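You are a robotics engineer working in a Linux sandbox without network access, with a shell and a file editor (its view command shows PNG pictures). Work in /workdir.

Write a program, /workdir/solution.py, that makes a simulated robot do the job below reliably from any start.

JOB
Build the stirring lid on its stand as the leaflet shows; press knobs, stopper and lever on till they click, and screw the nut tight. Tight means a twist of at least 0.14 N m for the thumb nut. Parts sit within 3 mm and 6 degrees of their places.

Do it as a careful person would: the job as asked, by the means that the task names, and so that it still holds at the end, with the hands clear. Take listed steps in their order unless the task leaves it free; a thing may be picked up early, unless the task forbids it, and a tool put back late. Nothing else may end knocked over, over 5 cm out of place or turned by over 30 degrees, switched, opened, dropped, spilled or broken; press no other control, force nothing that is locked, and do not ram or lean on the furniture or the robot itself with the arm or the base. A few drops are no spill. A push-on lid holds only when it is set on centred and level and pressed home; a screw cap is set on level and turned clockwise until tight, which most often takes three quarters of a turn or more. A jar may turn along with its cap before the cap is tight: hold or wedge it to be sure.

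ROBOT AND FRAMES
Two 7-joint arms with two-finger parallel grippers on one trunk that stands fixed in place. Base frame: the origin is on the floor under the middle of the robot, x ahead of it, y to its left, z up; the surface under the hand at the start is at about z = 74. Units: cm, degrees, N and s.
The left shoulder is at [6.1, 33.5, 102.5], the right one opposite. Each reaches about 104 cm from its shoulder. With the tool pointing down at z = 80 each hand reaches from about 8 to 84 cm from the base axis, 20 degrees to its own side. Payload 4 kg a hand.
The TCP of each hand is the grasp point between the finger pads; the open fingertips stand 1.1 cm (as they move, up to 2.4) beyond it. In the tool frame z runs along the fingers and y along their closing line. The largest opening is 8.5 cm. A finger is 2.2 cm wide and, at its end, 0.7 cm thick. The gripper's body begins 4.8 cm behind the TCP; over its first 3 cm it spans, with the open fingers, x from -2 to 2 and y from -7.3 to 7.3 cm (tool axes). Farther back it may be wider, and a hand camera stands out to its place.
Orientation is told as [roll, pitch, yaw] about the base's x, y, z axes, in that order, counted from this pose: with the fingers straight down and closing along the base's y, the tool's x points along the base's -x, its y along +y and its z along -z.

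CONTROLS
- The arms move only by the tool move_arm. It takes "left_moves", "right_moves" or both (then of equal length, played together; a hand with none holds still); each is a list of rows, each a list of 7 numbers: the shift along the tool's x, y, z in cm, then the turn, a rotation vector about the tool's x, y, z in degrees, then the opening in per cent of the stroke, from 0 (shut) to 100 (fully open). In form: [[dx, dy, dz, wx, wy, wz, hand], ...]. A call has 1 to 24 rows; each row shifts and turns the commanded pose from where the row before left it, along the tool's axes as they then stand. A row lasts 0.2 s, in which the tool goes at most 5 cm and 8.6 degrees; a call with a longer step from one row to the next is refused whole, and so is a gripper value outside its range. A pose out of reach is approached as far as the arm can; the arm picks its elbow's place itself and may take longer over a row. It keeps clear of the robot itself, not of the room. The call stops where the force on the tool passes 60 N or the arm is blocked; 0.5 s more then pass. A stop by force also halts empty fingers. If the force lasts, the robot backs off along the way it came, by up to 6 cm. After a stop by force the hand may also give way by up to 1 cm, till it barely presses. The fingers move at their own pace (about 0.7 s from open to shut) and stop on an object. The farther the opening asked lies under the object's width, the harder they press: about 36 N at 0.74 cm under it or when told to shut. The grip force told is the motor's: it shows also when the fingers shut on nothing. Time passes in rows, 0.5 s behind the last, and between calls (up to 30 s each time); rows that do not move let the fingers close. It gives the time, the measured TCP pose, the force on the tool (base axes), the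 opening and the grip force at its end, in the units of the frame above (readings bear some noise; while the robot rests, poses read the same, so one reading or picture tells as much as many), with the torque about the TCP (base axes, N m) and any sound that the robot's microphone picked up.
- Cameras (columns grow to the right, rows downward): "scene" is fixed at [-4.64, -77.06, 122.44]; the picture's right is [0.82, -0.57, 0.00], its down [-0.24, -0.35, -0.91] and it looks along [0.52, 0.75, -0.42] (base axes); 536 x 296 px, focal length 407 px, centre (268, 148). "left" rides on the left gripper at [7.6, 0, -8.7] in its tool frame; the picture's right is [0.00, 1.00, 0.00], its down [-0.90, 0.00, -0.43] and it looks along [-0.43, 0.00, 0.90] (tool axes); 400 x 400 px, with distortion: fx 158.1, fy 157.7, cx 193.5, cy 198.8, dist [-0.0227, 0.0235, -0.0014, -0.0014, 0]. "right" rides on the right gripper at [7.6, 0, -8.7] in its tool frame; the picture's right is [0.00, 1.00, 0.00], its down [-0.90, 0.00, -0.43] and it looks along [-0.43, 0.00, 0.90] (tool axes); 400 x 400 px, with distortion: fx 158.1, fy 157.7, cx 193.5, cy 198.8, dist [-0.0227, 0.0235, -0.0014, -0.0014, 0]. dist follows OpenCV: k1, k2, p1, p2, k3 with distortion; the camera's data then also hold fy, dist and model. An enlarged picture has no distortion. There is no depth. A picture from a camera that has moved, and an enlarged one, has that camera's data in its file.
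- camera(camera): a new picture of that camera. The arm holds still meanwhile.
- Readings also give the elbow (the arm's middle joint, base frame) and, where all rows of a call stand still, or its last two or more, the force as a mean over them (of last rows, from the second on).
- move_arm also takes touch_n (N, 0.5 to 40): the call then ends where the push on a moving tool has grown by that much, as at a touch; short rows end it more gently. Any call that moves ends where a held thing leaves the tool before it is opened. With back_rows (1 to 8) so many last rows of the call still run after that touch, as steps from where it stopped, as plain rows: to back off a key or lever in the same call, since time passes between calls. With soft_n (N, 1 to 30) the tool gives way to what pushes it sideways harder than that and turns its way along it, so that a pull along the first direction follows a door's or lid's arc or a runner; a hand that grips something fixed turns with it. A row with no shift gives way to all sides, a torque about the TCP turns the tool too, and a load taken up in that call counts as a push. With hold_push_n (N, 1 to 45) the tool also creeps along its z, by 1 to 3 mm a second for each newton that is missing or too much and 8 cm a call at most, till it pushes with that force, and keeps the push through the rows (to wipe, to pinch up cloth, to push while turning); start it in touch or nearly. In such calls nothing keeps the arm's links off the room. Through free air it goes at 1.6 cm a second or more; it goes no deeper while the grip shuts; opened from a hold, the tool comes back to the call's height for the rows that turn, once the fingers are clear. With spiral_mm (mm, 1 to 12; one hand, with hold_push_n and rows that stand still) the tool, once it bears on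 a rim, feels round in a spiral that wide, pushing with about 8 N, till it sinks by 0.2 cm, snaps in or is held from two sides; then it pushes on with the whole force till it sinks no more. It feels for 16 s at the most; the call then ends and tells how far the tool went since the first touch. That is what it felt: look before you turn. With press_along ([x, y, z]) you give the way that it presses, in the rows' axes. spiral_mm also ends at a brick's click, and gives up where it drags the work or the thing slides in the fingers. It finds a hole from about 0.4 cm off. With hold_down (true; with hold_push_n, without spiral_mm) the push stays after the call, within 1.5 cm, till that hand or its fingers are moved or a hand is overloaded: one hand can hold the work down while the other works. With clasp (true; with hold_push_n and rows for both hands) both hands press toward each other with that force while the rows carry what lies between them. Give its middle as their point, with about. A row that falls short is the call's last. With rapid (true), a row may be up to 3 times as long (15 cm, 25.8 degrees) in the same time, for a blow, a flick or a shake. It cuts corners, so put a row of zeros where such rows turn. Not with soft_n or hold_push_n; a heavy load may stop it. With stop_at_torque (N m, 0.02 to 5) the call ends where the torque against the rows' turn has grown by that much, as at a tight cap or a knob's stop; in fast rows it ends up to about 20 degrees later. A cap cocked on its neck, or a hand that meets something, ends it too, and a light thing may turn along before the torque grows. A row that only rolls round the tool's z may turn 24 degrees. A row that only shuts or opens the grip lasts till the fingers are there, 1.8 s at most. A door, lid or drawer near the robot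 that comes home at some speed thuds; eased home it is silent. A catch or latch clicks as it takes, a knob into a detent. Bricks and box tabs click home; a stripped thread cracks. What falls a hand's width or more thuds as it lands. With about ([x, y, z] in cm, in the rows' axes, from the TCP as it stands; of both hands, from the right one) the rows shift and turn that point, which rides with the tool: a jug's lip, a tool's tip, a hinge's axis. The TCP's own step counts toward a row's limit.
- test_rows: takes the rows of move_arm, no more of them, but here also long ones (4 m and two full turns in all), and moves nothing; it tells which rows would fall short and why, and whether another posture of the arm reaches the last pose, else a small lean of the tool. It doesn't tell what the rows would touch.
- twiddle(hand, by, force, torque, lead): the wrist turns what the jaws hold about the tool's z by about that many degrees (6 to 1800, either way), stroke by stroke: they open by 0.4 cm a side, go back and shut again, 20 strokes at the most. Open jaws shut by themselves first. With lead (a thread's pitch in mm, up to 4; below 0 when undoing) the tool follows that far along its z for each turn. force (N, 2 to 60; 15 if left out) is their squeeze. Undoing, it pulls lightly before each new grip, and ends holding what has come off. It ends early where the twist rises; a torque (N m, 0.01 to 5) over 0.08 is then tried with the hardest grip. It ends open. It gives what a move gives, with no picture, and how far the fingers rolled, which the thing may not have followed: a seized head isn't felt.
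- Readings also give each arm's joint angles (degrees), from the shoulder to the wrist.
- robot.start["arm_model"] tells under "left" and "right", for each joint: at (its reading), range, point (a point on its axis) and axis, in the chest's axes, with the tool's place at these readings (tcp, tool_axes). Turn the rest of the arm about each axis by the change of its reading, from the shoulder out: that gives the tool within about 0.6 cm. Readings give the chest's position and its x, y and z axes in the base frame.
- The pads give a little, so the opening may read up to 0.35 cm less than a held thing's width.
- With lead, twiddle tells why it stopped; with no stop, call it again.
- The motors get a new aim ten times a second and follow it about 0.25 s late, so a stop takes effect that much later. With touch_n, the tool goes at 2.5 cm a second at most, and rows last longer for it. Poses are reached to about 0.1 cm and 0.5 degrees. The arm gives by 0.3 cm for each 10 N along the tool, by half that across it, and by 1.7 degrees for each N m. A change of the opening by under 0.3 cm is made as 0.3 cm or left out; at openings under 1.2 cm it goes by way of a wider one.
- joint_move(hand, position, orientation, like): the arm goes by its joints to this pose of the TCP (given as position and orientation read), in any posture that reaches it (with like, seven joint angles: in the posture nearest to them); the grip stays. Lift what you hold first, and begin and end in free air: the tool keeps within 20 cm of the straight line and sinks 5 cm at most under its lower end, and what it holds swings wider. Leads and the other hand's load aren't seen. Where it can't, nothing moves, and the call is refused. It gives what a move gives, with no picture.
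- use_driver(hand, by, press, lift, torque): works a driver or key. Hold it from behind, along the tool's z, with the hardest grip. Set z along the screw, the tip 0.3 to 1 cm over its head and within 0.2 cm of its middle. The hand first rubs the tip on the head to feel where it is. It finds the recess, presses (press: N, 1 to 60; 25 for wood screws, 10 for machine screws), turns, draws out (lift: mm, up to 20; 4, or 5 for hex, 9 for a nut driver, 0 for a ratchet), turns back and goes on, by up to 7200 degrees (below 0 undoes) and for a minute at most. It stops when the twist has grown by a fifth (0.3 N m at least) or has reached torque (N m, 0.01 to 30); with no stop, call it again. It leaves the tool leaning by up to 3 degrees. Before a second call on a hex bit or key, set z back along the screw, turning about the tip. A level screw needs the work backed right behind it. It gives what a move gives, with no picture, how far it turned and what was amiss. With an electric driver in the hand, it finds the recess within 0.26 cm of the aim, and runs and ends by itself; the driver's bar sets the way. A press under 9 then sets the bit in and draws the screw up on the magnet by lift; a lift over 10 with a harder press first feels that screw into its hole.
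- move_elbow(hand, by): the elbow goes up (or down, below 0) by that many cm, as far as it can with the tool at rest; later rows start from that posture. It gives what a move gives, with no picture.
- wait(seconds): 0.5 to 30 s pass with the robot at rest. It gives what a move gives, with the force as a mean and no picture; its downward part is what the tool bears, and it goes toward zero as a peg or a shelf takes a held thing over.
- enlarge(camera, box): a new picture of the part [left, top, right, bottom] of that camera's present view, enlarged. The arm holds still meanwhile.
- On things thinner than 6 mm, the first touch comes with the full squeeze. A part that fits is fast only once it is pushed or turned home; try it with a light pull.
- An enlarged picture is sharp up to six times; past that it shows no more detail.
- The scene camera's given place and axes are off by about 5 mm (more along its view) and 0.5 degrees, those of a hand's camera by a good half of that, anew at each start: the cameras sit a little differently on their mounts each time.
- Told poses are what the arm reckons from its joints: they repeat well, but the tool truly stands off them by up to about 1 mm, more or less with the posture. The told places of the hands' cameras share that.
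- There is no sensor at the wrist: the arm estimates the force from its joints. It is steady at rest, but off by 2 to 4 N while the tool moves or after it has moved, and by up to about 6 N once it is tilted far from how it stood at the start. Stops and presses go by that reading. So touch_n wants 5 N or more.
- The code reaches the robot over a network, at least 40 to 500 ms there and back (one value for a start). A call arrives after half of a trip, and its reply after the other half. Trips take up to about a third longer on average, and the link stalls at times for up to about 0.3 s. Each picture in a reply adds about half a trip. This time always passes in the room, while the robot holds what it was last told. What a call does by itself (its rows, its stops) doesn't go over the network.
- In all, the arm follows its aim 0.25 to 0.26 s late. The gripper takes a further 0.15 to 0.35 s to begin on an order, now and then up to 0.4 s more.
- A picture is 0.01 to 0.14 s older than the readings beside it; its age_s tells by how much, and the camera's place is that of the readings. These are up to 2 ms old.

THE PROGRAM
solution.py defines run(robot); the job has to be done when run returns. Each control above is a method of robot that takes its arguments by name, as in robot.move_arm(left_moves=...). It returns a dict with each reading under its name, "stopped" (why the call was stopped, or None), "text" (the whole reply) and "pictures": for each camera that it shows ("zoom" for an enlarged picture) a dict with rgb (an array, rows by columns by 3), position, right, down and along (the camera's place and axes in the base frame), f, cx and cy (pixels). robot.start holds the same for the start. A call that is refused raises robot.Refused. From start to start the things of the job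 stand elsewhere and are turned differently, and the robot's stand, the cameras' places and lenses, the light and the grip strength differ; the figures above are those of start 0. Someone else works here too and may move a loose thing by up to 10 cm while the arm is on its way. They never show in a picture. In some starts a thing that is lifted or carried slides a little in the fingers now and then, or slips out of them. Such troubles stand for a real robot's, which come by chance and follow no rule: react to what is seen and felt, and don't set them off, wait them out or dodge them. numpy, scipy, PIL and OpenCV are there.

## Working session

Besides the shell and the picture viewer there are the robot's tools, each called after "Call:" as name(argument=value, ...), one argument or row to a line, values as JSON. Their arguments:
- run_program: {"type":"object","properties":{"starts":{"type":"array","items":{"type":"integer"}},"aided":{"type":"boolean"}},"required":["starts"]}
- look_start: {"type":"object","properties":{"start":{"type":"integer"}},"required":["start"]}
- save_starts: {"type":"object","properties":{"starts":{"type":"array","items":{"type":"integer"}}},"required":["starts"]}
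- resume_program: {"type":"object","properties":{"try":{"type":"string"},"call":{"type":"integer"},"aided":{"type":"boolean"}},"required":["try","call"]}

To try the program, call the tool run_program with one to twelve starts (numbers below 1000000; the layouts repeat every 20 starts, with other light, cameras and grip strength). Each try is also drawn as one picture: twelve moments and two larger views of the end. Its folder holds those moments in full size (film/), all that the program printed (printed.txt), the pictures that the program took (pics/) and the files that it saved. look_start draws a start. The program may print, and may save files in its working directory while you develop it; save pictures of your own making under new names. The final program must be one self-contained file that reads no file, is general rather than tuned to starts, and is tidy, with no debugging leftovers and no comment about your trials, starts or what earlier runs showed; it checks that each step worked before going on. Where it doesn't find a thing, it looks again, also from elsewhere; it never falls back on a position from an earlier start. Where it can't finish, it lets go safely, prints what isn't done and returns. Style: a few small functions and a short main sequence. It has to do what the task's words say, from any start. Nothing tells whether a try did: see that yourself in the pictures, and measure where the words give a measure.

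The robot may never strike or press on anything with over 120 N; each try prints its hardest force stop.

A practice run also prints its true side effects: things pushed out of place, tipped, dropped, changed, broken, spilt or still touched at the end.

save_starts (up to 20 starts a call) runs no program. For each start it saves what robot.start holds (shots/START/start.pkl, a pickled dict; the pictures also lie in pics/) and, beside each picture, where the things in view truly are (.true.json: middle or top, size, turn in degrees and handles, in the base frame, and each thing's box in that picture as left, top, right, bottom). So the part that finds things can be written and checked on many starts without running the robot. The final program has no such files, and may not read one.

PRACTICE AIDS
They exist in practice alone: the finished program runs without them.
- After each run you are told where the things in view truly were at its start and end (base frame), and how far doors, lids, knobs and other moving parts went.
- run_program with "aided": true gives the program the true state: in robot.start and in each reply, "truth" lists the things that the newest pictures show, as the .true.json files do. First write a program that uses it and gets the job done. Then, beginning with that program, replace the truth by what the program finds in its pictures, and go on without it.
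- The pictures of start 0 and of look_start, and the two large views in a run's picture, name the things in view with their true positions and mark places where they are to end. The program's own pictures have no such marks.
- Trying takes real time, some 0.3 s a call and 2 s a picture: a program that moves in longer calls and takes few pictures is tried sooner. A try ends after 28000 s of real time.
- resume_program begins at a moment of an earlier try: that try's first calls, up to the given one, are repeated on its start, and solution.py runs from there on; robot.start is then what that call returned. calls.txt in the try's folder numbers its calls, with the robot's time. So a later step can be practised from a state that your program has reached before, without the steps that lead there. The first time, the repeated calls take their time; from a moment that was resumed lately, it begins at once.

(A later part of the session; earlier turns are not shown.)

```bash
cd /workdir && cat src/g_move.py src/h_survey.py
```

```text
# ------------------------------------------------------------------------------------ moving about

TOOL_TURNS = np.array([turn(Z, yaw) @ turn(Y, pitch) @ DOWN
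                       for yaw in range(0, 360, 15) for pitch in (0, -15, 15, -30, 30)])


class Bench:
    """The two arms, and what is known of the things on the table."""

    def __init__(self, robot):
        readings = dict(robot.start)
        self.arms = [Arm(robot, side, readings) for side in ("left", "right")]
        self.table, self.unseen = 74.0, 15.0
        self.things, self.reliefs = [], {}

    def seat_pose(self, seat):
        return self.one(seat.base).pose @ seat.pose

    def all(self, kind):
        return [thing for thing in self.things if thing.kind is kind]

    def one(self, kind):
        return self.all(kind)[0]

    def around(self, *without):
        return [thing for thing in self.things if thing.pose is not None and thing not in without]

    def loose(self):
        return [thing for thing in self.around() if thing.kind not in FIXTURES and not thing.fitted]

    def blockers(self, *without):
        held = [(arm.held.shape, arm.pose @ arm.hold) for arm in self.arms if arm.held and arm.held not in without]
        return [(thing.shape, thing.pose) for thing in self.around(*without)] + held

    def relief(self, *without):
        """The heights of all but some things; until the parts are known, room is kept for the tallest."""
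        things = self.around(*without)
        key = (self.table + self.unseen, *[thing.pose.tobytes() for thing in things])
        if key not in self.reliefs:
            self.reliefs = {key: Relief(things, key[0])}
        return self.reliefs[key]

    def headroom(self, arm, tools):
        """How far the hand and its load stay over everything, at each of some poses."""
        points = [*hand_points(round(arm.width, 1))]
        if arm.held:
            points.append(apply(arm.hold, arm.held.shape.corners[::3]))
        return self.relief().gaps(np.asarray(tools), np.vstack(points), Relief.LOOSE)


def raised(pose, height):
    return shift(z=height) @ pose


def park(bench, arm):
    """Brings a hand high up on its own side."""
    home = np.array([38, 46 * arm.outward, bench.table + 38])
    if np.linalg.norm(arm.pose[:3, 3] - home) > 3:
        poses = [shift(*home) @ turn(Z, yaw) @ DOWN for yaw in range(0, 360, 20)]
        go(bench, arm, min(filter(arm.posture, poses), key=lambda pose: arm.posture(pose)[1]))


def gets_to(bench, arm, goal):
    """Brings a hand to a pose, with the other one out of the way; tells if it got there."""
    park(bench, bench.arms[arm is bench.arms[0]])
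    if go(bench, arm, goal):
        return True
    park(bench, arm)
    if go(bench, arm, goal):
        return True
    arm.shunned.append(goal)
    return False


def travel(bench, arm, goal):
    if not gets_to(bench, arm, goal):
        raise Trouble("the hand does not get to a pose")


def clear_lifts(bench, arm, pose):
    """The heights over a pose that a hand can reach and at which it is clear of everything."""
    return [lift for lift in (0, 1.5, 3, 5, 8, 11, 15, 20, 26)
            if bench.headroom(arm, [raised(pose, lift)])[0] > 1.2 and (not lift or arm.posture(raised(pose, lift)))]


def go(bench, arm, goal, straight=False):
    """Rises as far as the way needs, crosses over, and comes straight down on the goal; tells if it got there."""
    now, final = arm.pose, arm.posture(goal)
    if final is None:
        return False
    cross = cross_straight if straight or abs(final[0] - arm.reading("joint angles")).max() < 35 else cross_by_joints
    lifts = itertools.product(clear_lifts(bench, arm, now), clear_lifts(bench, arm, goal))
    for up, over in sorted(lifts, key=sum):
        if cross(bench, arm, raised(now, up), raised(goal, over), goal):
            miss = difference(arm.pose, goal)
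            return np.linalg.norm(miss[:3]) < 0.5 and np.linalg.norm(miss[3:]) < 3
    return False


def cross_straight(bench, arm, up, over, goal):
    """Goes up, over and down to a goal in straight lines; tells whether that way was clear."""
    way = difference(up, over)
    if bench.headroom(arm, [stepped(up, way * share) for share in np.linspace(0, 1, 30)]).min() < 1.0:
        return False
    arm.move(*[corner for corner, end in ((up, arm.pose), (over, goal)) if distance(corner, end) > 0.2], goal)
    return True


def cross_by_joints(bench, arm, up, over, goal):
    """Goes up, swings over by the joints in short stages, and comes down; tells whether that way was clear."""
    first, last = arm.kinematics.follow(arm.reading("joint angles"), up), arm.posture(over)[0]
    room = bench.headroom(arm, [arm.kinematics.pose(joints) for joints in np.linspace(first, last, 40)])
    if room.min() < 1.0 or room[8:-8].min() < 2.0:
        return False
    if distance(arm.pose, up) > 0.2:
        arm.move(up)
    first = arm.reading("joint angles")
    stages = int((abs(last - first) / [45, 45, 45, 45, 45, 45, 110]).max()) + 1
    try:
        for joints in np.linspace(first, last, stages + 1)[1:-1]:
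            arm.swing_to(arm.kinematics.pose(joints), joints)
        arm.swing_to(over, last)
        arm.move(goal)
    except Refusal:
        go(bench, arm, goal, straight=True)
    return True


def viewpoint(bench, arm, target, direction, span, yaw=None):
    """The handiest clear pose in which the camera looks at a target from a direction, or None."""
    direction = unit(np.array(direction, float))
    sights = -direction @ TOOL_TURNS[:, :3, :3]
    ahead, aside = np.degrees([np.arctan2(-sights[:, 0], sights[:, 2]), np.arcsin(sights[:, 1])])
    options = []
    for tool in TOOL_TURNS[(ahead > -10) & (ahead < 27) & (abs(aside) < 35)]:
        turning = np.linalg.norm(difference(arm.pose, tool)[3:] if yaw is None else wrapped(heading(-tool[:3, 0]) - yaw))
        for extra in (0, 3, 6, 10):
            pose = placed(tool, target + (span + extra) * direction - tool[:3, :3] @ CAMERA[:3, 3])
            options.append((turning / 50 + angle(tool[:3, 2], -Z) / 25 + extra / 3, pose))
    best = np.inf, None
    for cost, pose in sorted(options, key=lambda option: option[0]):
        posture = cost < best[0] and bench.headroom(arm, [pose])[0] > 1.5 and arm.posture(pose)
        if posture and cost + posture[1] < best[0]:
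            best = cost + posture[1], pose
    return best[1]


def look_from(bench, arm, target, radius, directions, span):
    """Pictures of a target from those of the directions that the hand can take."""
    views = []
    for direction in directions:
        pose = viewpoint(bench, arm, target, direction, span)
        if pose is not None and gets_to(bench, arm, pose):
            views.append(arm.look(target, radius))
    return views


# --------------------------------------------------------------------------------------- surveying

# Places to search from: how far ahead of the stand, and how far to its left.
LOOKOUTS = [(-10, -16), (-10, -32), (-10, 16), (-10, 32), (-16, -8), (-4, -44), (-16, -44), (-16, 8), (-4, 44), (-4, -2)]


def camera_over(bench, x, y, height, yaw=0.0):
    """The pose of a hand, fingers down, that has its camera at a height over a spot of the table."""
    return shift(x, y, bench.table + height) @ turn(Z, yaw) @ DOWN @ shift(*-CAMERA[:3, 3])


def oblongs(view, colour, level, size):
    """Poses of the patches of a colour, at a height, that have about the size of an oblong."""
    ticks = np.arange(15, 80, 0.25), np.arange(-70, 70, 0.25)
    grid = np.stack(np.meshgrid(*ticks, level, indexing="ij"), axis=-1)[:, :, 0]
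    mask = (sample(view.likeness(colour), view.project(grid)) > 0.4) & view.shows(grid, through_fingers=True)
    mask = cv2.morphologyEx(mask.astype(np.uint8), cv2.MORPH_OPEN, np.ones((3, 3)))
    for gap in (1, 7):
        closed = cv2.morphologyEx(mask, cv2.MORPH_CLOSE, np.ones((gap, gap)))
        for contour in cv2.findContours(closed, cv2.RETR_EXTERNAL, cv2.CHAIN_APPROX_SIMPLE)[0]:
            middle, sides, yaw = cv2.minAreaRect(grid[contour[:, 0, 1], contour[:, 0, 0], :2].astype(np.float32))
            for quarter in range(4):
                if abs(np.roll(sides, quarter) - size).max() < 2.6:
                    yield shift(*middle) @ turn(Z, yaw + 90 * quarter)


def find_fixture(bench, kind, views, skew=180):
    """Finds the stand or a board by the slab that it has on the table, turned no more than so far."""
    slab = kind.shape.pieces[0]
    low, high = slab.corners.min(axis=0), slab.corners.max(axis=0)
    found = [(IDENTITY, 0.0)]
    for view in views:
        for pose in oblongs(view, slab.colour, bench.table + high[2], (high - low)[:2]):
            pose = pose @ shift(*-(low + high)[:2] / 2, bench.table)
            if abs(heading(pose[:3, 0])) <= skew:
                found.append(fit(kind.shape, pose, views, np.multiply(SLIDING, 2), None, 1.5, bench.blockers()))
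    pose, share = max(found, key=lambda pair: pair[1])
    if share > 0.45:
        bench.things.append(Thing(kind, pose))
    return share > 0.45


def find_leaflet(bench, views):
    """Finds the leaflet behind the stand, so that the hands keep off it."""
    behind = shift(*bench.one(STAND).pose[:3, 3]) @ shift(11.5)
    tries = [fit(LEAFLET.shape, behind @ shift(y=aside) @ turn(Z, yaw), views, (3, 3, 0.001, 0.01, 0.01, 8), reach=2.0)
             for aside in (-6, -3, 0, 3, 6) for yaw in (-5, 5)]
    bench.things = [thing for thing in bench.things if thing.kind is not LEAFLET]
    bench.things.append(Thing(LEAFLET, max(tries, key=lambda pair: pair[1])[0]))


def find_stand(bench):
    """Looks for the stand from one place after another."""
    for arm, x, y in zip(bench.arms * 2, (40, 40, 32, 32), (8, -5, 22, -20)):
        gets_to(bench, arm, camera_over(bench, x, y, 45))
        view = arm.panorama()
        if find_fixture(bench, STAND, [view]):
            return find_leaflet(bench, [view])
    raise Trouble("the stand is not to be seen")


def fingertip_views(bench, arm):
    """Pictures of those fingertips that stand out against the bare table."""
    eye, found = (arm.pose @ CAMERA)[:3, 3], []
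    for tip in apply(arm.pose, [(1, 4.5 * side, 0) for side in PAIR]):
        behind = eye + (tip - eye) * (bench.table - eye[2]) / (tip[2] - eye[2])
        ahead, aside, _ = behind - bench.one(STAND).pose[:3, 3]
        if -21 < ahead < 8 and abs(aside) > 13:
            found.append(arm.look(tip, 1))
    return found


def calibrate(bench, arm):
    """Finds how a camera sits on its hand, and its colour cast, from pictures of the stand and of the fingers."""
    stand = bench.one(STAND)
    target, views, tips = apply(stand.pose, [0, 0, 4]), [], []
    for yaw, *lean in ((0, 0, -0.5), (0, 0, 0.5), (45, -0.5, 0), (90, -0.3, 0), (165, 0.1, 0), (270, -0.3, 0.1)):
        pose = viewpoint(bench, arm, target, (*lean, 1), 25, yaw * arm.outward)
        if pose is not None and gets_to(bench, arm, pose):
            views.append(arm.look(target, 12))
            tips += fingertip_views(bench, arm)
    if len(views) < 3 or fit_mount(arm, stand, views, tips) < 0.3:
        raise Trouble(f"the {arm.side} camera does not make out the stand")


def fit_mount(arm, stand, views, tips):
    """Lays the stand and the fingers on the pictures by moving the camera on its hand; gives the share that agrees."""
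    first, step = stand.pose, np.zeros(15)
    plate = apply(first, [[(x, y, 1.0) for x in np.linspace(-6, 9, 12) for y in (-6, 6)]])
    colour = np.median(np.hstack([sample(view.smooth, view.project(plate)) for view in views])[0], axis=0)
    arm.balance = np.array([0.92, 1.0, 1.065]) * colour[1] / colour
    for extra, rise, reach in (([], 0.05, 1.2), ([], 0.05, 0.6), (tips, 0.15, 0.25), (tips, 0.15, 0.2)):
        def place(step):
            arm.skew = turn(step[12:])
            arm.mount = stepped(inverse(CAMERA) @ arm.skew @ CAMERA, step[:6])
            return [stepped(first, step[6:12])] * len(views) + [view.tool for view in extra]

        sightings = [(STAND.shape, view) for view in views] + [(fingers(view.width), view) for view in extra]
        spread = (0.25, 0.25, 0.4, 0.3, 0.3, 0.3, 1, 1, rise, 0.01, 0.01, 5, 0.15, 0.15, 0.4)
        step, share = adjust(sightings, place, spread, reach, step=step)
    stand.pose = place(step)[0]
    return share


def overlook(bench, arm, offsets, height):
    """Panoramas of an arm's side of the table, from places ahead of the stand and outward of it."""
    views, (x, y) = [], bench.one(STAND).pose[:2, 3]
    for ahead, outward in offsets:
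        for yaw in (0, 15, -15, 30, -30):
            pose = camera_over(bench, x + ahead, y + outward * arm.outward, height, yaw)
            if arm.posture(pose) and bench.headroom(arm, [pose])[0] > 1.5 and gets_to(bench, arm, pose):
                views.append(arm.panorama())
                break
    return views


def taken(bench, point):
    """Whether a point is off the table, or filled by the leaflet or by a part that is already known."""
    behind = apply(inverse(bench.one(LEAFLET).pose), point)
    if behind[0] < -42 or abs(behind[1]) > 58 or behind[0] > (0.5 * behind[2] if abs(behind[1]) < 22 else 12):
        return True
    return any(
        piece.holds(apply(inverse(thing.pose), point), 0.3)
        for thing in bench.around() if thing.kind not in FIXTURES for piece in thing.shape.pieces)


def sightings(bench, kind, views, floor):
    """Yields the pose and the share of each likely sight of a kind of part that lies about as high as a floor."""
    rise, blockers = kind.shape.patch * Z, bench.blockers(*bench.all(SMALL_BOARD), *bench.all(LARGE_BOARD))
    level = floor + kind.shape.middle[2] + rise[2]
    spots = [(point, point - rise) for point in candidates(kind, views, level, blockers)]
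    if kind is PADDLE:
        in_holder = [apply(board.pose, (*PADDLE_HOLDER, 8.0)) for board in bench.all(LARGE_BOARD)]
        spots = [(point, point) for point in in_holder + candidates(kind, views, floor, blockers)[:4]] + spots
    for point, middle in itertools.islice((spot for spot in spots if not taken(bench, spot[0])), 8):
        seeing = sorted((view for view in views if view.shows(point[None])[0]),
                        key=lambda view: angle(view.camera[:3, 3] - point, Z))
        if seeing:
            yield recognise(kind, middle, seeing[:2], bench.relief(), bench.blockers())


def take_stock(bench, views, kinds, floor):
    """Looks through panoramas for the parts whose places are not known."""
    for kind in kinds:
        wanted, doubtful = [thing for thing in bench.all(kind) if thing.pose is None], []
        for pose, share in sightings(bench, kind, views, floor) if wanted else ():
            if share < 0.55:
                doubtful.append((pose, share))
            elif not taken(bench, apply(pose, kind.shape.middle)):
                wanted.pop().pose = pose
            if not wanted:
                break
        for pose, share in sorted(doubtful, key=lambda pair: -pair[1]):
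            if wanted and share > 0.3 and not taken(bench, apply(pose, kind.shape.middle)):
                wanted.pop().pose = pose


def overview(bench, arm):
    """Panoramas of all that lies on an arm's side of the stand, from higher up on the side of the large parts."""
    return overlook(bench, arm, ((-10, 16), (-10, 32)), 35 + 5 * arm.outward)


def survey(bench):
    """Finds the stand, sets the cameras right by it, and finds the boards, the leaflet and the parts."""
    find_stand(bench)
    views = []
    for arm, board in zip(bench.arms, (LARGE_BOARD, SMALL_BOARD)):
        calibrate(bench, arm)
        bench.table = bench.one(STAND).pose[2, 3]
        side = overview(bench, arm)
        if not find_fixture(bench, board, side, 45):
            find_fixture(bench, board, overlook(bench, arm, ((-14, 22), (-4, 28)), 45), 45)
        views += side
    find_leaflet(bench, views)
    bench.things += [Thing(seat.kind) for seat in SEATS]
    bench.unseen = 0.0
    take_stock(bench, views, PLAINEST_FIRST, bench.table + 1.0)


def restock(bench):
    """Looks over the table again for loose parts that have been moved."""
    views = [view for arm in bench.arms for view in overview(bench, arm)]
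    doubted = {thing: thing.pose for thing in bench.loose()
               if fit(thing.shape, thing.pose, views, SLIDING, blockers=bench.blockers(thing))[1] < 0.3}
    for thing in doubted:
        thing.pose = None
    take_stock(bench, views, PLAINEST_FIRST, bench.table + 1.0)
    for thing, pose in doubted.items():
        if thing.pose is None and not taken(bench, apply(pose, thing.shape.middle)):
            thing.pose = pose


def search(bench, thing):
    """Looks for a part that is not where it was: near there, all over both sides of the table, and on the lid."""
    x, y = bench.one(STAND).pose[:2, 3]
    near = [] if thing.pose is None else [(min(thing.middle[0] - x - 4, -4), thing.middle[1] - y)]
    thing.pose = None
    for ahead, aside in near + LOOKOUTS:
        for arm in sorted(bench.arms, key=lambda arm: -arm.outward * (y + aside)):
            views = overlook(bench, arm, [(ahead, (aside + side) * arm.outward) for side in (-6, 6)], 32)
            if len(views) == 2:
                for floor in (1.0, 9.2) if (ahead, aside) == LOOKOUTS[-1] else (1.0,):
                    take_stock(bench, views, [thing.kind], bench.table + floor)
                break
        if thing.pose is not None:
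            return
    raise Trouble(f"the {thing.kind.name} is not to be seen")


def look_round(bench, arm, thing):
    """Close pictures of a part from several sides; none if the hand does not get to two of them."""
    radius, span = thing.shape.radius + 2.0, 17 + thing.shape.radius
    views = look_from(bench, arm, thing.middle, radius, [(-0.1, 0.6, 1), (-0.55, 0, 1), (-0.1, -0.6, 1)], span)
    if len(views) < 2:
        views += look_from(bench, arm, thing.middle, radius, [(0, 0, 1), (0.4, 0, 1)], span)
    return views if len(views) > 1 else []


def examine(bench, arm, thing):
    """Finds just how a loose part lies; tells whether it is still there."""
    kind, views = thing.kind, look_round(bench, arm, thing)
    if not views:
        return False
    pose, share = recognise(kind, thing.middle, views, bench.relief(thing), bench.blockers(thing))
    if share < (0.58 if kind is LID else 0.35):
        return False
    thing.pose = pose
    if kind.hole and not hole_is_down(bench, arm, thing, views):
        thing.pose = pose @ kind.flip
    return True


def hole_is_down(bench, arm, thing, views):
    """Looks at the ends of a part until it is plain whether the hole is in the end taken for its underside."""
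    axis = unit(thing.pose[:3, 2] * [1, 1, 0])
    for side, veer in itertools.product((0, 25, -25), (0, 180)):
        evidence = hole_shows(thing.kind, thing.pose, views, bench.blockers(thing))
        if abs(evidence) > 0.1:
            break
        views = views + look_from(bench, arm, thing.middle, 2.0, [apply(turn(Z, side + veer), axis) + 0.9 * Z], 18)
    return evidence > 0
```

```bash
cd /workdir && cat src/i_plan.py; cat ev.py show.py
```

```text
# --------------------------------------------------------------------------------------- planning

Reach = collections.namedtuple("Reach", "cost part opening")
Plan = collections.namedtuple("Plan", "cost arm grasp width start end play", defaults=[0.45])


@functools.cache
def grasps(kind):
    """All ways to lay the pads on a kind of part: poses of the tool in its frame, widths, and how poor each hold is."""
    grid = np.array(list(itertools.product((-0.8, -0.4, 0, 0.4, 0.8), repeat=3)))
    depths = [*np.arange(-0.3, 0.75, 0.1), 1.0, 1.5]
    beyond, aside = np.array(list(itertools.product(depths, np.arange(-0.9, 1, 0.15)))).T
    tools, widths, costs = [], [], []
    for (middle, axis, width, half), side, pitch in itertools.product(kind.grips, (0, 180), range(0, 360, 15)):
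        facing = shift(*middle) @ swing(Y, axis) @ turn(Z, side) @ turn(Y, pitch)
        patch = (grid * half) @ facing[:3, :3]
        inside = np.minimum(1.1 - abs(patch[:, :1] - aside), beyond - patch[:, 2:])
        covered, deepest = np.mean(inside > 0, axis=0), inside.max(axis=0)
        cost = 2 * (1 - covered) + 1.5 * np.clip(0.7 - deepest, 0, None) + 0.4 * abs(aside) + 0.05 * beyond
        good = (covered > 0.35) & (deepest > 0.28)
        moved = np.repeat(facing[None], good.sum(), axis=0)
        moved[:, :3, 3] = apply(facing, np.column_stack([aside, 0 * aside, beyond - fingertip(width)])[good])
        tools.append(moved)
        widths.append(np.full(len(moved), width))
        off_best = 0.8 * (width != kind.grips[0][2]) + 0.3 * np.linalg.norm(np.subtract(middle, kind.grips[0][0]))
        costs.append(cost[good] + off_best)
    return np.concatenate(tools), np.concatenate(widths), np.concatenate(costs)


def openings(kind, grasp, width):
    """The openings from which the hand can close on a part and meet it nowhere else, each with a penalty."""
    points = apply(inverse(grasp), np.vstack([kind.shape.corners, kind.shape.skin]))
    points[:, 1] = abs(points[:, 1])
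    for opening, penalty in ((width + 1.2, 0.0), (max(width + 0.6, 1.4), 0.5)):
        boxes = np.vstack([*hand_boxes(width + 0.25), *hand_boxes(opening)])
        if not ((points[:, None] > boxes[:, 0] - 0.07) & (points[:, None] < boxes[:, 1] + 0.07)).all(axis=2).any():
            yield opening, penalty


def tilt_costs(parts, tools, limit, scale):
    """For each grasp on each pose of a part: the cost of the hand's lean, if it closes about level."""
    ups = parts[:, 2, :3].T
    tilt, slope = np.degrees(np.arccos(np.clip(-tools[:, :3, 2] @ ups, -1, 1))), abs(tools[:, :3, 1] @ ups)
    return np.where((tilt < limit) & (slope < 0.22), (tilt / scale) ** 2 + 8 * slope, np.inf)


def clear_reaches(relief, kind, parts, costs, grasp, width):
    """Those poses of a part in which the hand has room to close on it, the cheapest first."""
    usable = np.isfinite(costs)
    parts, costs = parts[usable], costs[usable]
    usable = relief.gaps(parts @ grasp, hand_points(width)[0], Relief.EXACT) > 0.1
    found = []
    for opening, penalty in openings(kind, grasp, width) if usable.any() else ():
        hand, clear = hand_points(round(opening, 1)), usable.copy()
        for points, margin, least in zip(hand, (Relief.TIGHT, Relief.EASY, Relief.LOOSE), (0.1, 0.3, 0.8)):
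            clear[clear] = relief.gaps(parts[clear] @ grasp, points, margin) > least
        cramped = sum(relief.gaps(parts[clear] @ grasp, hand[0], margin) < 0.1 for margin in (Relief.EASY, Relief.LOOSE))
        totals = costs[clear] + penalty + np.array([0, 0.15, 1.2])[cramped]
        found += [Reach(cost, part, opening) for cost, part in zip(totals, parts[clear])]
    return sorted(found, key=lambda reach: reach.cost)


def handiest(arm, reaches, grasp, lift, known):
    """The reach that suits an arm best, with the cost of its posture added."""
    best = Reach(np.inf, None, None)
    for reach in reaches:
        if reach.cost >= best.cost:
            break
        tool = reach.part @ grasp
        key = (arm.side, *np.rint(tool[:3, :3] * 20).flat, *np.rint(tool[:3, 3] / 2))
        if key not in known:
            postures = [arm.posture(tool), arm.posture(raised(tool, lift))]
            known[key] = 0.4 * max(posture[1] for posture in postures) if all(postures) else np.inf
        best = min(best, reach._replace(cost=reach.cost + known[key]), key=lambda reach: reach.cost)
    return best


def plan_move(bench, thing, goals, lean, lift, centred=False, stand_in=None):
    """The best way to take a part to one of some poses, with the hand leaning no more than so far there, or None."""
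    kind, pose, relief = (stand_in or thing).kind, (stand_in or thing).pose, bench.relief(thing)
    tools, widths, costs = grasps(kind)
    if centred:
        costs = np.where(np.linalg.norm(tools[:, :2, 3], axis=1) < 0.01, costs, np.inf)
    if kind.round and abs(pose[2, 2]) < 0.999:
        pose = pose @ turn(Z, heading(pose[2, :2]))
    starts, ends = pose @ kind.symmetries, np.concatenate([goal @ kind.symmetries for goal in goals])
    axes = tools[:, :3, :3].round(3).reshape(-1, 9)
    _, first, facing = np.unique(axes, axis=0, return_index=True, return_inverse=True)
    taking, leaving = tilt_costs(starts, tools[first], 68, 45), tilt_costs(ends, tools[first], lean, 0.6 * lean)
    bounds = costs + (taking.min(axis=1) + leaving.min(axis=1))[facing]
    best, known, patience = Plan(np.inf, *[None] * 5), {}, 80
    for n in np.argsort(bounds):
        if bounds[n] >= best.cost or patience == 0:
            break
        takes = clear_reaches(relief, kind, starts, taking[facing[n]], tools[n], widths[n])
        leaves = takes and clear_reaches(relief, kind, ends, leaving[facing[n]], tools[n], widths[n])
        for arm in bench.arms if leaves else ():
            start, end = handiest(arm, takes, tools[n], 4.0, known), handiest(arm, leaves, tools[n], lift, known)
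            if costs[n] + start.cost + end.cost < best.cost:
                best = Plan(costs[n] + start.cost + end.cost, arm, tools[n], widths[n], start, end)
        patience -= bool(leaves and best.arm)
    return best if best.arm else None


def plan_seating(bench, thing, seat):
    """A way to take a part as it lies straight to its seat, or None; the nut is held on the hand's own axis."""
    lean = {NUT: 5, PADDLE: 32}.get(thing.kind, 22)
    return plan_move(bench, thing, [bench.seat_pose(seat)], lean, seat.lead + 2.5, centred=thing.kind is NUT)


def free_spots(bench, thing):
    """Places on the bare table in front of the stand with the most room round them."""
    spots = bench.one(STAND).pose[:3, 3] + [(ahead, aside, 0) for ahead in (-13.5, -17) for aside in (0, 4, -4, 8)]
    round_about = np.array([(x, y, 0) for x in np.arange(-5, 5.1) for y in np.arange(-5, 5.1)])
    filled = bench.relief(thing).height(spots[:, None] + round_about, Relief.LOOSE) > bench.table + 0.3
    room = np.where(filled, np.linalg.norm(round_about, axis=1), 5.0).min(axis=1).clip(None, 5.0)
    return spots[np.argsort(-room, kind="stable")[:3]]


def foot(shape, pose):
    """The point under a thing's middle that is as low as its lowest corner."""
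    return np.r_[apply(pose, shape.middle)[:2], apply(pose, shape.corners)[:, 2].min()]


def stances(kind):
    """Groups of ways to set a part down, the handiest first: upright, or else with its top toward the robot."""
    lengthwise, any_way = (0, 30, 150, 180, 210, 330), range(0, 360, 30)
    for tilt in (tilt for tilt in kind.stands if tilt[2, 2] > 0.5):
        for yaws in ([[0] if tilt[2, 2] > 0.99 else any_way] if kind.round else [lengthwise, any_way]):
            yield [turn(Z, yaw) @ tilt for yaw in yaws]
    for yaws in ((165, 180, 195), any_way):
        yield [turn(Z, yaw - heading(tilt[:3, 2])) @ tilt for tilt in kind.stands if tilt[2, 2] < 0.5 for yaw in yaws]


def plan_regrasp(bench, thing):
    """A way to set a part down on the bare table for a better hold, or None."""
    kind, spots = thing.kind, free_spots(bench, thing)
    for turns, spot in itertools.product(filter(None, stances(kind)), spots):
        goals = [placed(pose, spot - foot(kind.shape, pose)) for pose in turns]
        plan = plan_move(bench, thing, goals, 68, 3.0)
        if plan:
            return plan
    return None


def plan_rough(bench, thing):
    """A way to pinch a part anyhow and bring it into the open, where it lies too cramped for a proper hold."""
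    base = foot(thing.shape, thing.pose)
    corners = apply(thing.pose, thing.shape.corners) - base
    radius, height = np.linalg.norm(corners[:, :2], axis=1).max(), corners[:, 2].max()
    lump = Thing(turned(thing.kind.name, [rod("white", radius, 0, height)], 2 * radius, (0, height)), shift(*base))
    goals = [shift(*spot) for spot in free_spots(bench, thing)]
    plan = radius < 3.6 and plan_move(bench, thing, goals, 40, 3.0, stand_in=lump)
    if not plan:
        raise Trouble(f"the {thing.kind.name} lies where it cannot be taken")
    own = inverse(plan.start.part) @ thing.pose
    return plan._replace(grasp=inverse(own) @ plan.grasp, play=2 * radius - 0.5,
                         start=plan.start._replace(part=thing.pose), end=plan.end._replace(part=plan.end.part @ own))
"""ev.py run [seat [maxlines]] : troubles per seat, or the notes of one seat"""
import sys,re,glob,collections
for run in sorted(glob.glob('/workdir/runs/'+sys.argv[1]+'*')):
    cur=-1;out=[];T=collections.OrderedDict();n='0'
    for l in open(run+'/calls.log'):
        l=l.rstrip();w=l.split()
        if l.startswith('====='): cur=int(w[1])
        if w[0].isdigit(): n=w[0]
        if len(sys.argv)>2:
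            if cur==int(sys.argv[2]) and not w[0].isdigit(): out.append(n+' '+l.strip()[:170])
        elif 'TROUBLE' in l: T.setdefault((cur,' '.join(w[2:])[:70]),[]).append(n)
    print(run[14:],'last seat',cur,l[:20],*['\n   %d %s @%s'%(*k,','.join(v[:4])) for k,v in T.items()])
    print(*out[:int(sys.argv[3]) if len(sys.argv)>3 else 40],sep='\n',end='\n' if out else '')
"""show.py run [first seat [last seat]] : condensed call log"""
import sys,re,glob
run=glob.glob('/workdir/runs/'+sys.argv[1]+'*')[-1];a=int(sys.argv[2]) if len(sys.argv)>2 else -1;b=int(sys.argv[3]) if len(sys.argv)>3 else (a if a>=0 else 99)
cur=-1
for l in open(run+'/calls.log'):
    l=l.rstrip()
    if l.startswith('====='): cur=int(l.split()[1])
    if not a<=cur<=b: continue
    w=l.split()
    if w[0].isdigit():
        if w[2]=='enlarge' or (w[1] in('travel','survey','examine','search') and l.endswith(' ')==False and re.search(r'\] [\d.]+$',l)): continue
        l=re.sub(r'move_arm ([lr])=\((\d+),\[.*?\],([\d.]+)\)',r'\1\2',l)
    print(l[:330])
```

Call:
run_program(
  starts=[20,21,22,23],
  aided=true,
)

```text
start 20: the program ran to its end; ended at 5330 s after 4261 calls; force stops 0; side effects: none; picture: runs/024_start20/film.png
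truly, at the start (base frame, cm): stirring paddle middle [52.0, 27.0, 81.9], turned -90.0 degrees; pouring lid middle [37.8, 28.7, 76.6], turned -100.0 degrees; spout shutter middle [47.4, -17.9, 76.4], turned -90.0 degrees; short spring middle [39.4, -18.8, 75.8], turned -166.0 degrees; link frame middle [52.0, 37.8, 76.3], turned -90.0 degrees; shaft seal middle [41.9, -12.7, 75.6], turned -90.0 degrees; long spring middle [45.9, -24.2, 76.1], turned -135.0 degrees; thrust washer middle [47.4, -12.7, 76.1], turned -90.0 degrees; drive bar middle [53.4, -13.2, 75.7], turned -123.0 degrees; clamp knob middle [34.9, -7.1, 75.0], turned 96.0 degrees; clamp knob middle [42.4, -16.4, 75.9], turned 35.0 degrees; clamp knob middle [36.4, -23.1, 76.2], turned -90.0 degrees; clamp knob middle [31.2, -29.6, 74.7], turned 162.0 degrees; vent stopper middle [52.4, -36.7, 74.7], turned -90.0 degrees; thumb lever middle [52.4, -26.0, 76.7], turned -90.0 degrees; thumb nut middle [34.9, -17.4, 76.0], turned -65.0 degrees
truly, at the end (base frame, cm): stirring paddle middle [47.9, 4.0, 81.8], turned -89.0 degrees; pouring lid middle [48.0, 1.3, 82.9], turned -90.0 degrees; spout shutter middle [48.0, 8.0, 84.5], turned -90.0 degrees; short spring middle [48.0, -5.3, 84.0], turned -162.0 degrees; link frame middle [48.0, 3.7, 85.4], turned -90.0 degrees; shaft seal middle [49.7, 2.4, 83.2], turned -164.0 degrees; long spring middle [45.9, 1.9, 83.5], turned 111.0 degrees; thrust washer middle [32.2, 2.4, 74.2], turned -146.0 degrees; drive bar middle [48.0, 4.0, 84.1], turned 90.0 degrees; clamp knob middle [51.8, 7.0, 83.8], turned 111.0 degrees; clamp knob middle [44.2, 7.0, 83.8], turned -175.0 degrees; clamp knob middle [51.8, 1.0, 83.8], turned -32.0 degrees; clamp knob middle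 [44.2, 1.0, 83.8], turned 87.0 degrees; vent stopper middle [51.6, 4.0, 83.9], turned 10.0 degrees; thumb lever middle [47.9, -3.1, 84.3], turned -91.0 degrees; thumb nut middle [48.0, 4.0, 88.5], turned -31.0 degrees
FAILED 10 the seal does not get to its place
FAILED 11 the long spring does not get to its place
FAILED 13 the washer does not get to its place
FAILED 14 the drive bar does not get to its place

start 21: the program ran to its end; ended at 2576 s after 1994 calls; force stops 0; side effects: none; picture: runs/024_start21/film.png
truly, at the start (base frame, cm): stirring paddle middle [56.9, 26.1, 81.9], turned -91.0 degrees; pouring lid middle [45.2, 34.4, 76.6], turned 99.0 degrees; spout shutter middle [52.4, -12.9, 76.4], turned -90.0 degrees; short spring middle [44.7, -17.7, 75.8], turned 149.0 degrees; link frame middle [57.1, 36.9, 76.3], turned -91.0 degrees; shaft seal middle [43.2, -26.3, 75.6], turned 99.0 degrees; long spring middle [44.4, -13.9, 76.1], turned -135.0 degrees; thrust washer middle [52.4, -7.7, 76.1], turned -90.0 degrees; drive bar middle [57.4, -10.0, 75.7], turned -90.0 degrees; clamp knob middle [47.8, -25.4, 75.9], turned -26.0 degrees; clamp knob middle [50.9, -20.4, 75.9], turned 111.0 degrees; clamp knob middle [41.4, -18.1, 76.2], turned -90.0 degrees; clamp knob middle [38.4, -25.5, 75.9], turned -174.0 degrees; vent stopper middle [38.6, -7.1, 75.8], turned 81.0 degrees; thumb lever middle [57.4, -21.0, 76.7], turned -90.0 degrees; thumb nut middle [47.2, -7.3, 76.0], turned -41.0 degrees
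truly, at the end (base frame, cm): stirring paddle middle [52.9, 9.0, 81.8], turned -89.0 degrees; pouring lid middle [52.8, 6.4, 82.9], turned -90.0 degrees; spout shutter middle [52.8, 13.1, 84.5], turned -90.0 degrees; short spring middle [52.8, -0.2, 84.0], turned 116.0 degrees; link frame middle [52.8, 8.8, 85.4], turned -90.0 degrees; shaft seal middle [52.8, 9.0, 84.0], turned 70.0 degrees; long spring middle [52.8, 9.0, 85.3], turned -124.0 degrees; thrust washer middle [52.8, 9.0, 86.4], turned -115.0 degrees; drive bar middle [52.8, 9.0, 87.1], turned -90.0 degrees; clamp knob middle [49.0, 6.0, 83.8], turned 138.0 degrees; clamp knob middle [49.0, 12.0, 83.8], turned 137.0 degrees; clamp knob middle [56.6, 6.0, 83.8], turned -162.0 degrees; clamp knob middle [56.6, 12.0, 83.8], turned 149.0 degrees; vent stopper middle [56.4, 9.0, 83.9], turned -107.0 degrees; thumb lever middle [52.9, 1.9, 84.3], turned -89.0 degrees; thumb nut middle [52.9, 9.0, 88.5], turned -30.0 degrees

start 22: the program ran to its end; ended at 532 s after 380 calls; force stops 0; side effects: none; picture: runs/024_start22/film.png
truly, at the start (base frame, cm): stirring paddle middle [55.6, 35.1, 81.9], turned -89.0 degrees; pouring lid middle [43.5, 40.2, 76.6], turned -89.0 degrees; spout shutter middle [52.4, -2.9, 76.4], turned -90.0 degrees; short spring middle [50.0, -10.7, 75.8], turned -61.0 degrees; link frame middle [55.3, 45.9, 76.3], turned -89.0 degrees; shaft seal middle [46.9, 2.3, 75.6], turned -90.0 degrees; long spring middle [45.0, -5.2, 76.1], turned 76.0 degrees; thrust washer middle [52.4, 2.3, 76.1], turned -90.0 degrees; drive bar middle [57.4, 0.0, 75.7], turned -90.0 degrees; clamp knob middle [46.7, 6.5, 75.0], turned -27.0 degrees; clamp knob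 middle [41.4, -2.9, 76.2], turned -90.0 degrees; clamp knob middle [41.7, -11.4, 75.9], turned -3.0 degrees; clamp knob middle [35.5, -14.1, 74.7], turned -139.0 degrees; vent stopper middle [53.8, -12.6, 75.8], turned -46.0 degrees; thumb lever middle [57.4, -11.0, 76.7], turned -90.0 degrees; thumb nut middle [46.9, -13.3, 76.0], turned -90.0 degrees
truly, at the end (base frame, cm): stirring paddle middle [34.5, 22.7, 74.6], turned -143.0 degrees; pouring lid middle [43.5, 40.2, 76.6], turned -89.0 degrees; spout shutter middle [52.4, -2.9, 76.4], turned -90.0 degrees; short spring middle [50.0, -10.7, 75.8], turned -61.0 degrees; link frame middle [55.3, 45.9, 76.3], turned -89.0 degrees; shaft seal middle [46.9, 2.3, 75.6], turned -90.0 degrees; long spring middle [45.0, -5.2, 76.1], turned 76.0 degrees; thrust washer middle [52.4, 2.3, 76.1], turned -90.0 degrees; drive bar middle [57.4, 0.0, 75.7], turned -90.0 degrees; clamp knob middle [46.7, 6.5, 75.0], turned -27.0 degrees; clamp knob middle [41.4, -2.9, 76.2], turned -90.0 degrees; clamp knob middle [41.7, -11.4, 75.9], turned -3.0 degrees; clamp knob middle [35.5, -14.1, 74.7], turned -139.0 degrees; vent stopper middle [53.8, -12.6, 75.8], turned -46.0 degrees; thumb lever middle [57.4, -11.0, 76.7], turned -90.0 degrees; thumb nut middle [46.9, -13.3, 76.0], turned -90.0 degrees
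FAILED 0 the paddle does not get to its place
trouble the paddle does not get to its place

start 23: the program ran to its end; ended at 1380 s after 1171 calls; force stops 0; side effects: none; picture: runs/024_start23/film.png
truly, at the start (base frame, cm): stirring paddle middle [50.3, 24.7, 81.9], turned -87.0 degrees; pouring lid middle [35.6, 21.1, 76.6], turned -174.0 degrees; spout shutter middle [47.8, -23.2, 76.4], turned 14.0 degrees; short spring middle [48.7, -19.5, 75.8], turned -133.0 degrees; link frame middle [49.8, 35.5, 76.3], turned -87.0 degrees; shaft seal middle [33.2, -16.4, 75.6], turned -96.0 degrees; long spring middle [43.1, -16.7, 76.1], turned -179.0 degrees; thrust washer middle [47.4, -12.7, 76.1], turned -90.0 degrees; drive bar middle [52.4, -15.0, 75.7], turned -90.0 degrees; clamp knob middle [36.2, -21.9, 75.9], turned 3.0 degrees; clamp knob middle [47.9, -16.4, 75.9], turned -5.0 degrees; clamp knob middle [38.1, -26.8, 75.9], turned -64.0 degrees; clamp knob middle [40.4, -10.7, 75.9], turned -83.0 degrees; vent stopper middle [38.6, -31.6, 75.8], turned 154.0 degrees; thumb lever middle [52.4, -26.0, 76.7], turned -90.0 degrees; thumb nut middle [45.7, -32.7, 75.4], turned 176.0 degrees
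truly, at the end (base frame, cm): stirring paddle middle [47.9, 4.0, 81.7], turned -89.0 degrees; pouring lid middle [35.6, 21.1, 76.6], turned -174.0 degrees; spout shutter middle [47.8, -23.2, 76.4], turned 14.0 degrees; short spring middle [48.7, -19.5, 75.8], turned -133.0 degrees; link frame middle [49.8, 35.5, 76.3], turned -87.0 degrees; shaft seal middle [33.2, -16.4, 75.6], turned -96.0 degrees; long spring middle [43.1, -16.7, 76.1], turned -179.0 degrees; thrust washer middle [47.4, -12.7, 76.1], turned -90.0 degrees; drive bar middle [52.4, -15.0, 75.7], turned -90.0 degrees; clamp knob middle [36.2, -21.9, 75.9], turned 3.0 degrees; clamp knob middle [47.9, -16.4, 75.9], turned -5.0 degrees; clamp knob middle [38.1, -26.8, 75.9], turned -64.0 degrees; clamp knob middle [40.4, -10.7, 75.9], turned -83.0 degrees; vent stopper middle [38.6, -31.6, 75.8], turned 154.0 degrees; thumb lever middle [52.4, -26.0, 76.7], turned -90.0 degrees; thumb nut middle [45.7, -32.7, 75.4], turned 176.0 degrees
FAILED 0 the paddle does not get to its place
trouble the paddle does not get to its place
```

```bash
cd /workdir && python ev.py 024; grep -h DROP runs/024_*/calls.log | head -70
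```

```text
024_start20 last seat 15 cpu 612 
   0 it was dropped for the test @111 
   1 it was dropped for the test @199 
   2 it was dropped for the test @299 
   3 the knob is not where it was @395 
   5 it was dropped for the test @594 
   6 it was dropped for the test @718 
   6 the hand does not get to a pose @778 
   7 it was dropped for the test @919 
   8 it was dropped for the test @1011 
   9 it was dropped for the test @1078 
   10 it was dropped for the test @1192 
   10 the seal is not to be seen @1399,1601,1803,2005 
   10 the seal does not get to its place @2207 
   11 it was dropped for the test @2233 
   11 the long spring is not to be seen @2441,2851,3053,3255 
   11 the long spring does not get to its place @3457 
   12 it was dropped for the test @3475 
   13 it was dropped for the test @3569 
   13 the washer slipped in the fingers @3627 
   13 the washer lies where it cannot be taken @3676,3722,3769,3815 
   13 the washer does not get to its place @3815 
   14 it was dropped for the test @3841 
   14 the drive bar is not seen on its seat @3921 
   14 the drive bar lies where it cannot be taken @3967,4010,4053,4096 
   14 the drive bar does not get to its place @4096 
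   15 it was dropped for the test @4122 
   15 the drive bar is not where it was @4210,4220,4231,4242
024_start21 last seat 15 cpu 261 
   0 it was dropped for the test @116 
   0 the paddle is not to be seen @354 
   1 it was dropped for the test @554 
   2 it was dropped for the test @644 
   5 it was dropped for the test @863 
   6 it was dropped for the test @1060 
   7 it was dropped for the test @1193 
   8 it was dropped for the test @1281 
   9 it was dropped for the test @1362 
   10 it was dropped for the test @1464 
   11 it was dropped for the test @1551 
   12 it was dropped for the test @1657 
   13 it was dropped for the test @1725 
   14 it was dropped for the test @1824 
   15 it was dropped for the test @1893
024_start22 last seat 0 cpu 113 
   0 it was dropped for the test @104 
   0 the paddle lies where it cannot be taken @156,241,290,335 
   0 the paddle does not get to its place @380
024_start23 last seat 0 cpu 224 
   0 it was dropped for the test @113 
   0 the paddle is not to be seen @359,562,765,968 
   0 the paddle does not get to its place @1171
   DROP paddle take [51.94 27.12 85.29]
   DROP lid travel [47.81 17.31 88.21]
   DROP knob insert [51.7   1.19 85.01]
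   DROP knob take [ 31.18 -29.67  78.32]
   DROP stopper take [ 52.4  -36.75  78.2 ]
   DROP shutter take [ 47.35 -17.71  79.94]
   DROP short spring travel [47.92 -5.11 87.35]
   DROP lever insert [47.9  -3.05 86.06]
   DROP seal travel [47.93  3.93 91.49]
   DROP long spring insert [47.88  3.88 90.03]
   DROP link frame take [51.98 37.86 79.67]
   DROP washer travel [ 47.42 -12.6   87.67]
   DROP drive bar take [ 53.45 -13.17  79.22]
   DROP thumb nut take [ 34.89 -17.3   79.48]
   DROP paddle insert [52.95  8.98 83.86]
   DROP lid take [45.15 34.32 80.12]
   DROP knob travel [ 41.35 -18.09  81.09]
   DROP knob take [ 47.86 -25.07  79.45]
   DROP stopper take [38.77 -7.02 79.27]
   DROP shutter insert [53.   12.96 85.25]
   DROP short spring take [ 44.64 -17.67  79.19]
   DROP lever take [ 57.39 -20.96  80.19]
   DROP seal take [ 43.23 -26.33  79.06]
   DROP long spring take [ 44.39 -13.94  79.55]
   DROP link frame insert [52.96  8.62 86.44]
   DROP washer take [52.44 -7.64 79.51]
   DROP drive bar insert [52.9   8.94 89.52]
   DROP thumb nut travel [52.79  8.97 91.86]
   DROP paddle insert [52.85 19.02 84.36]
   DROP paddle travel [48.01  4.06 86.24]
```

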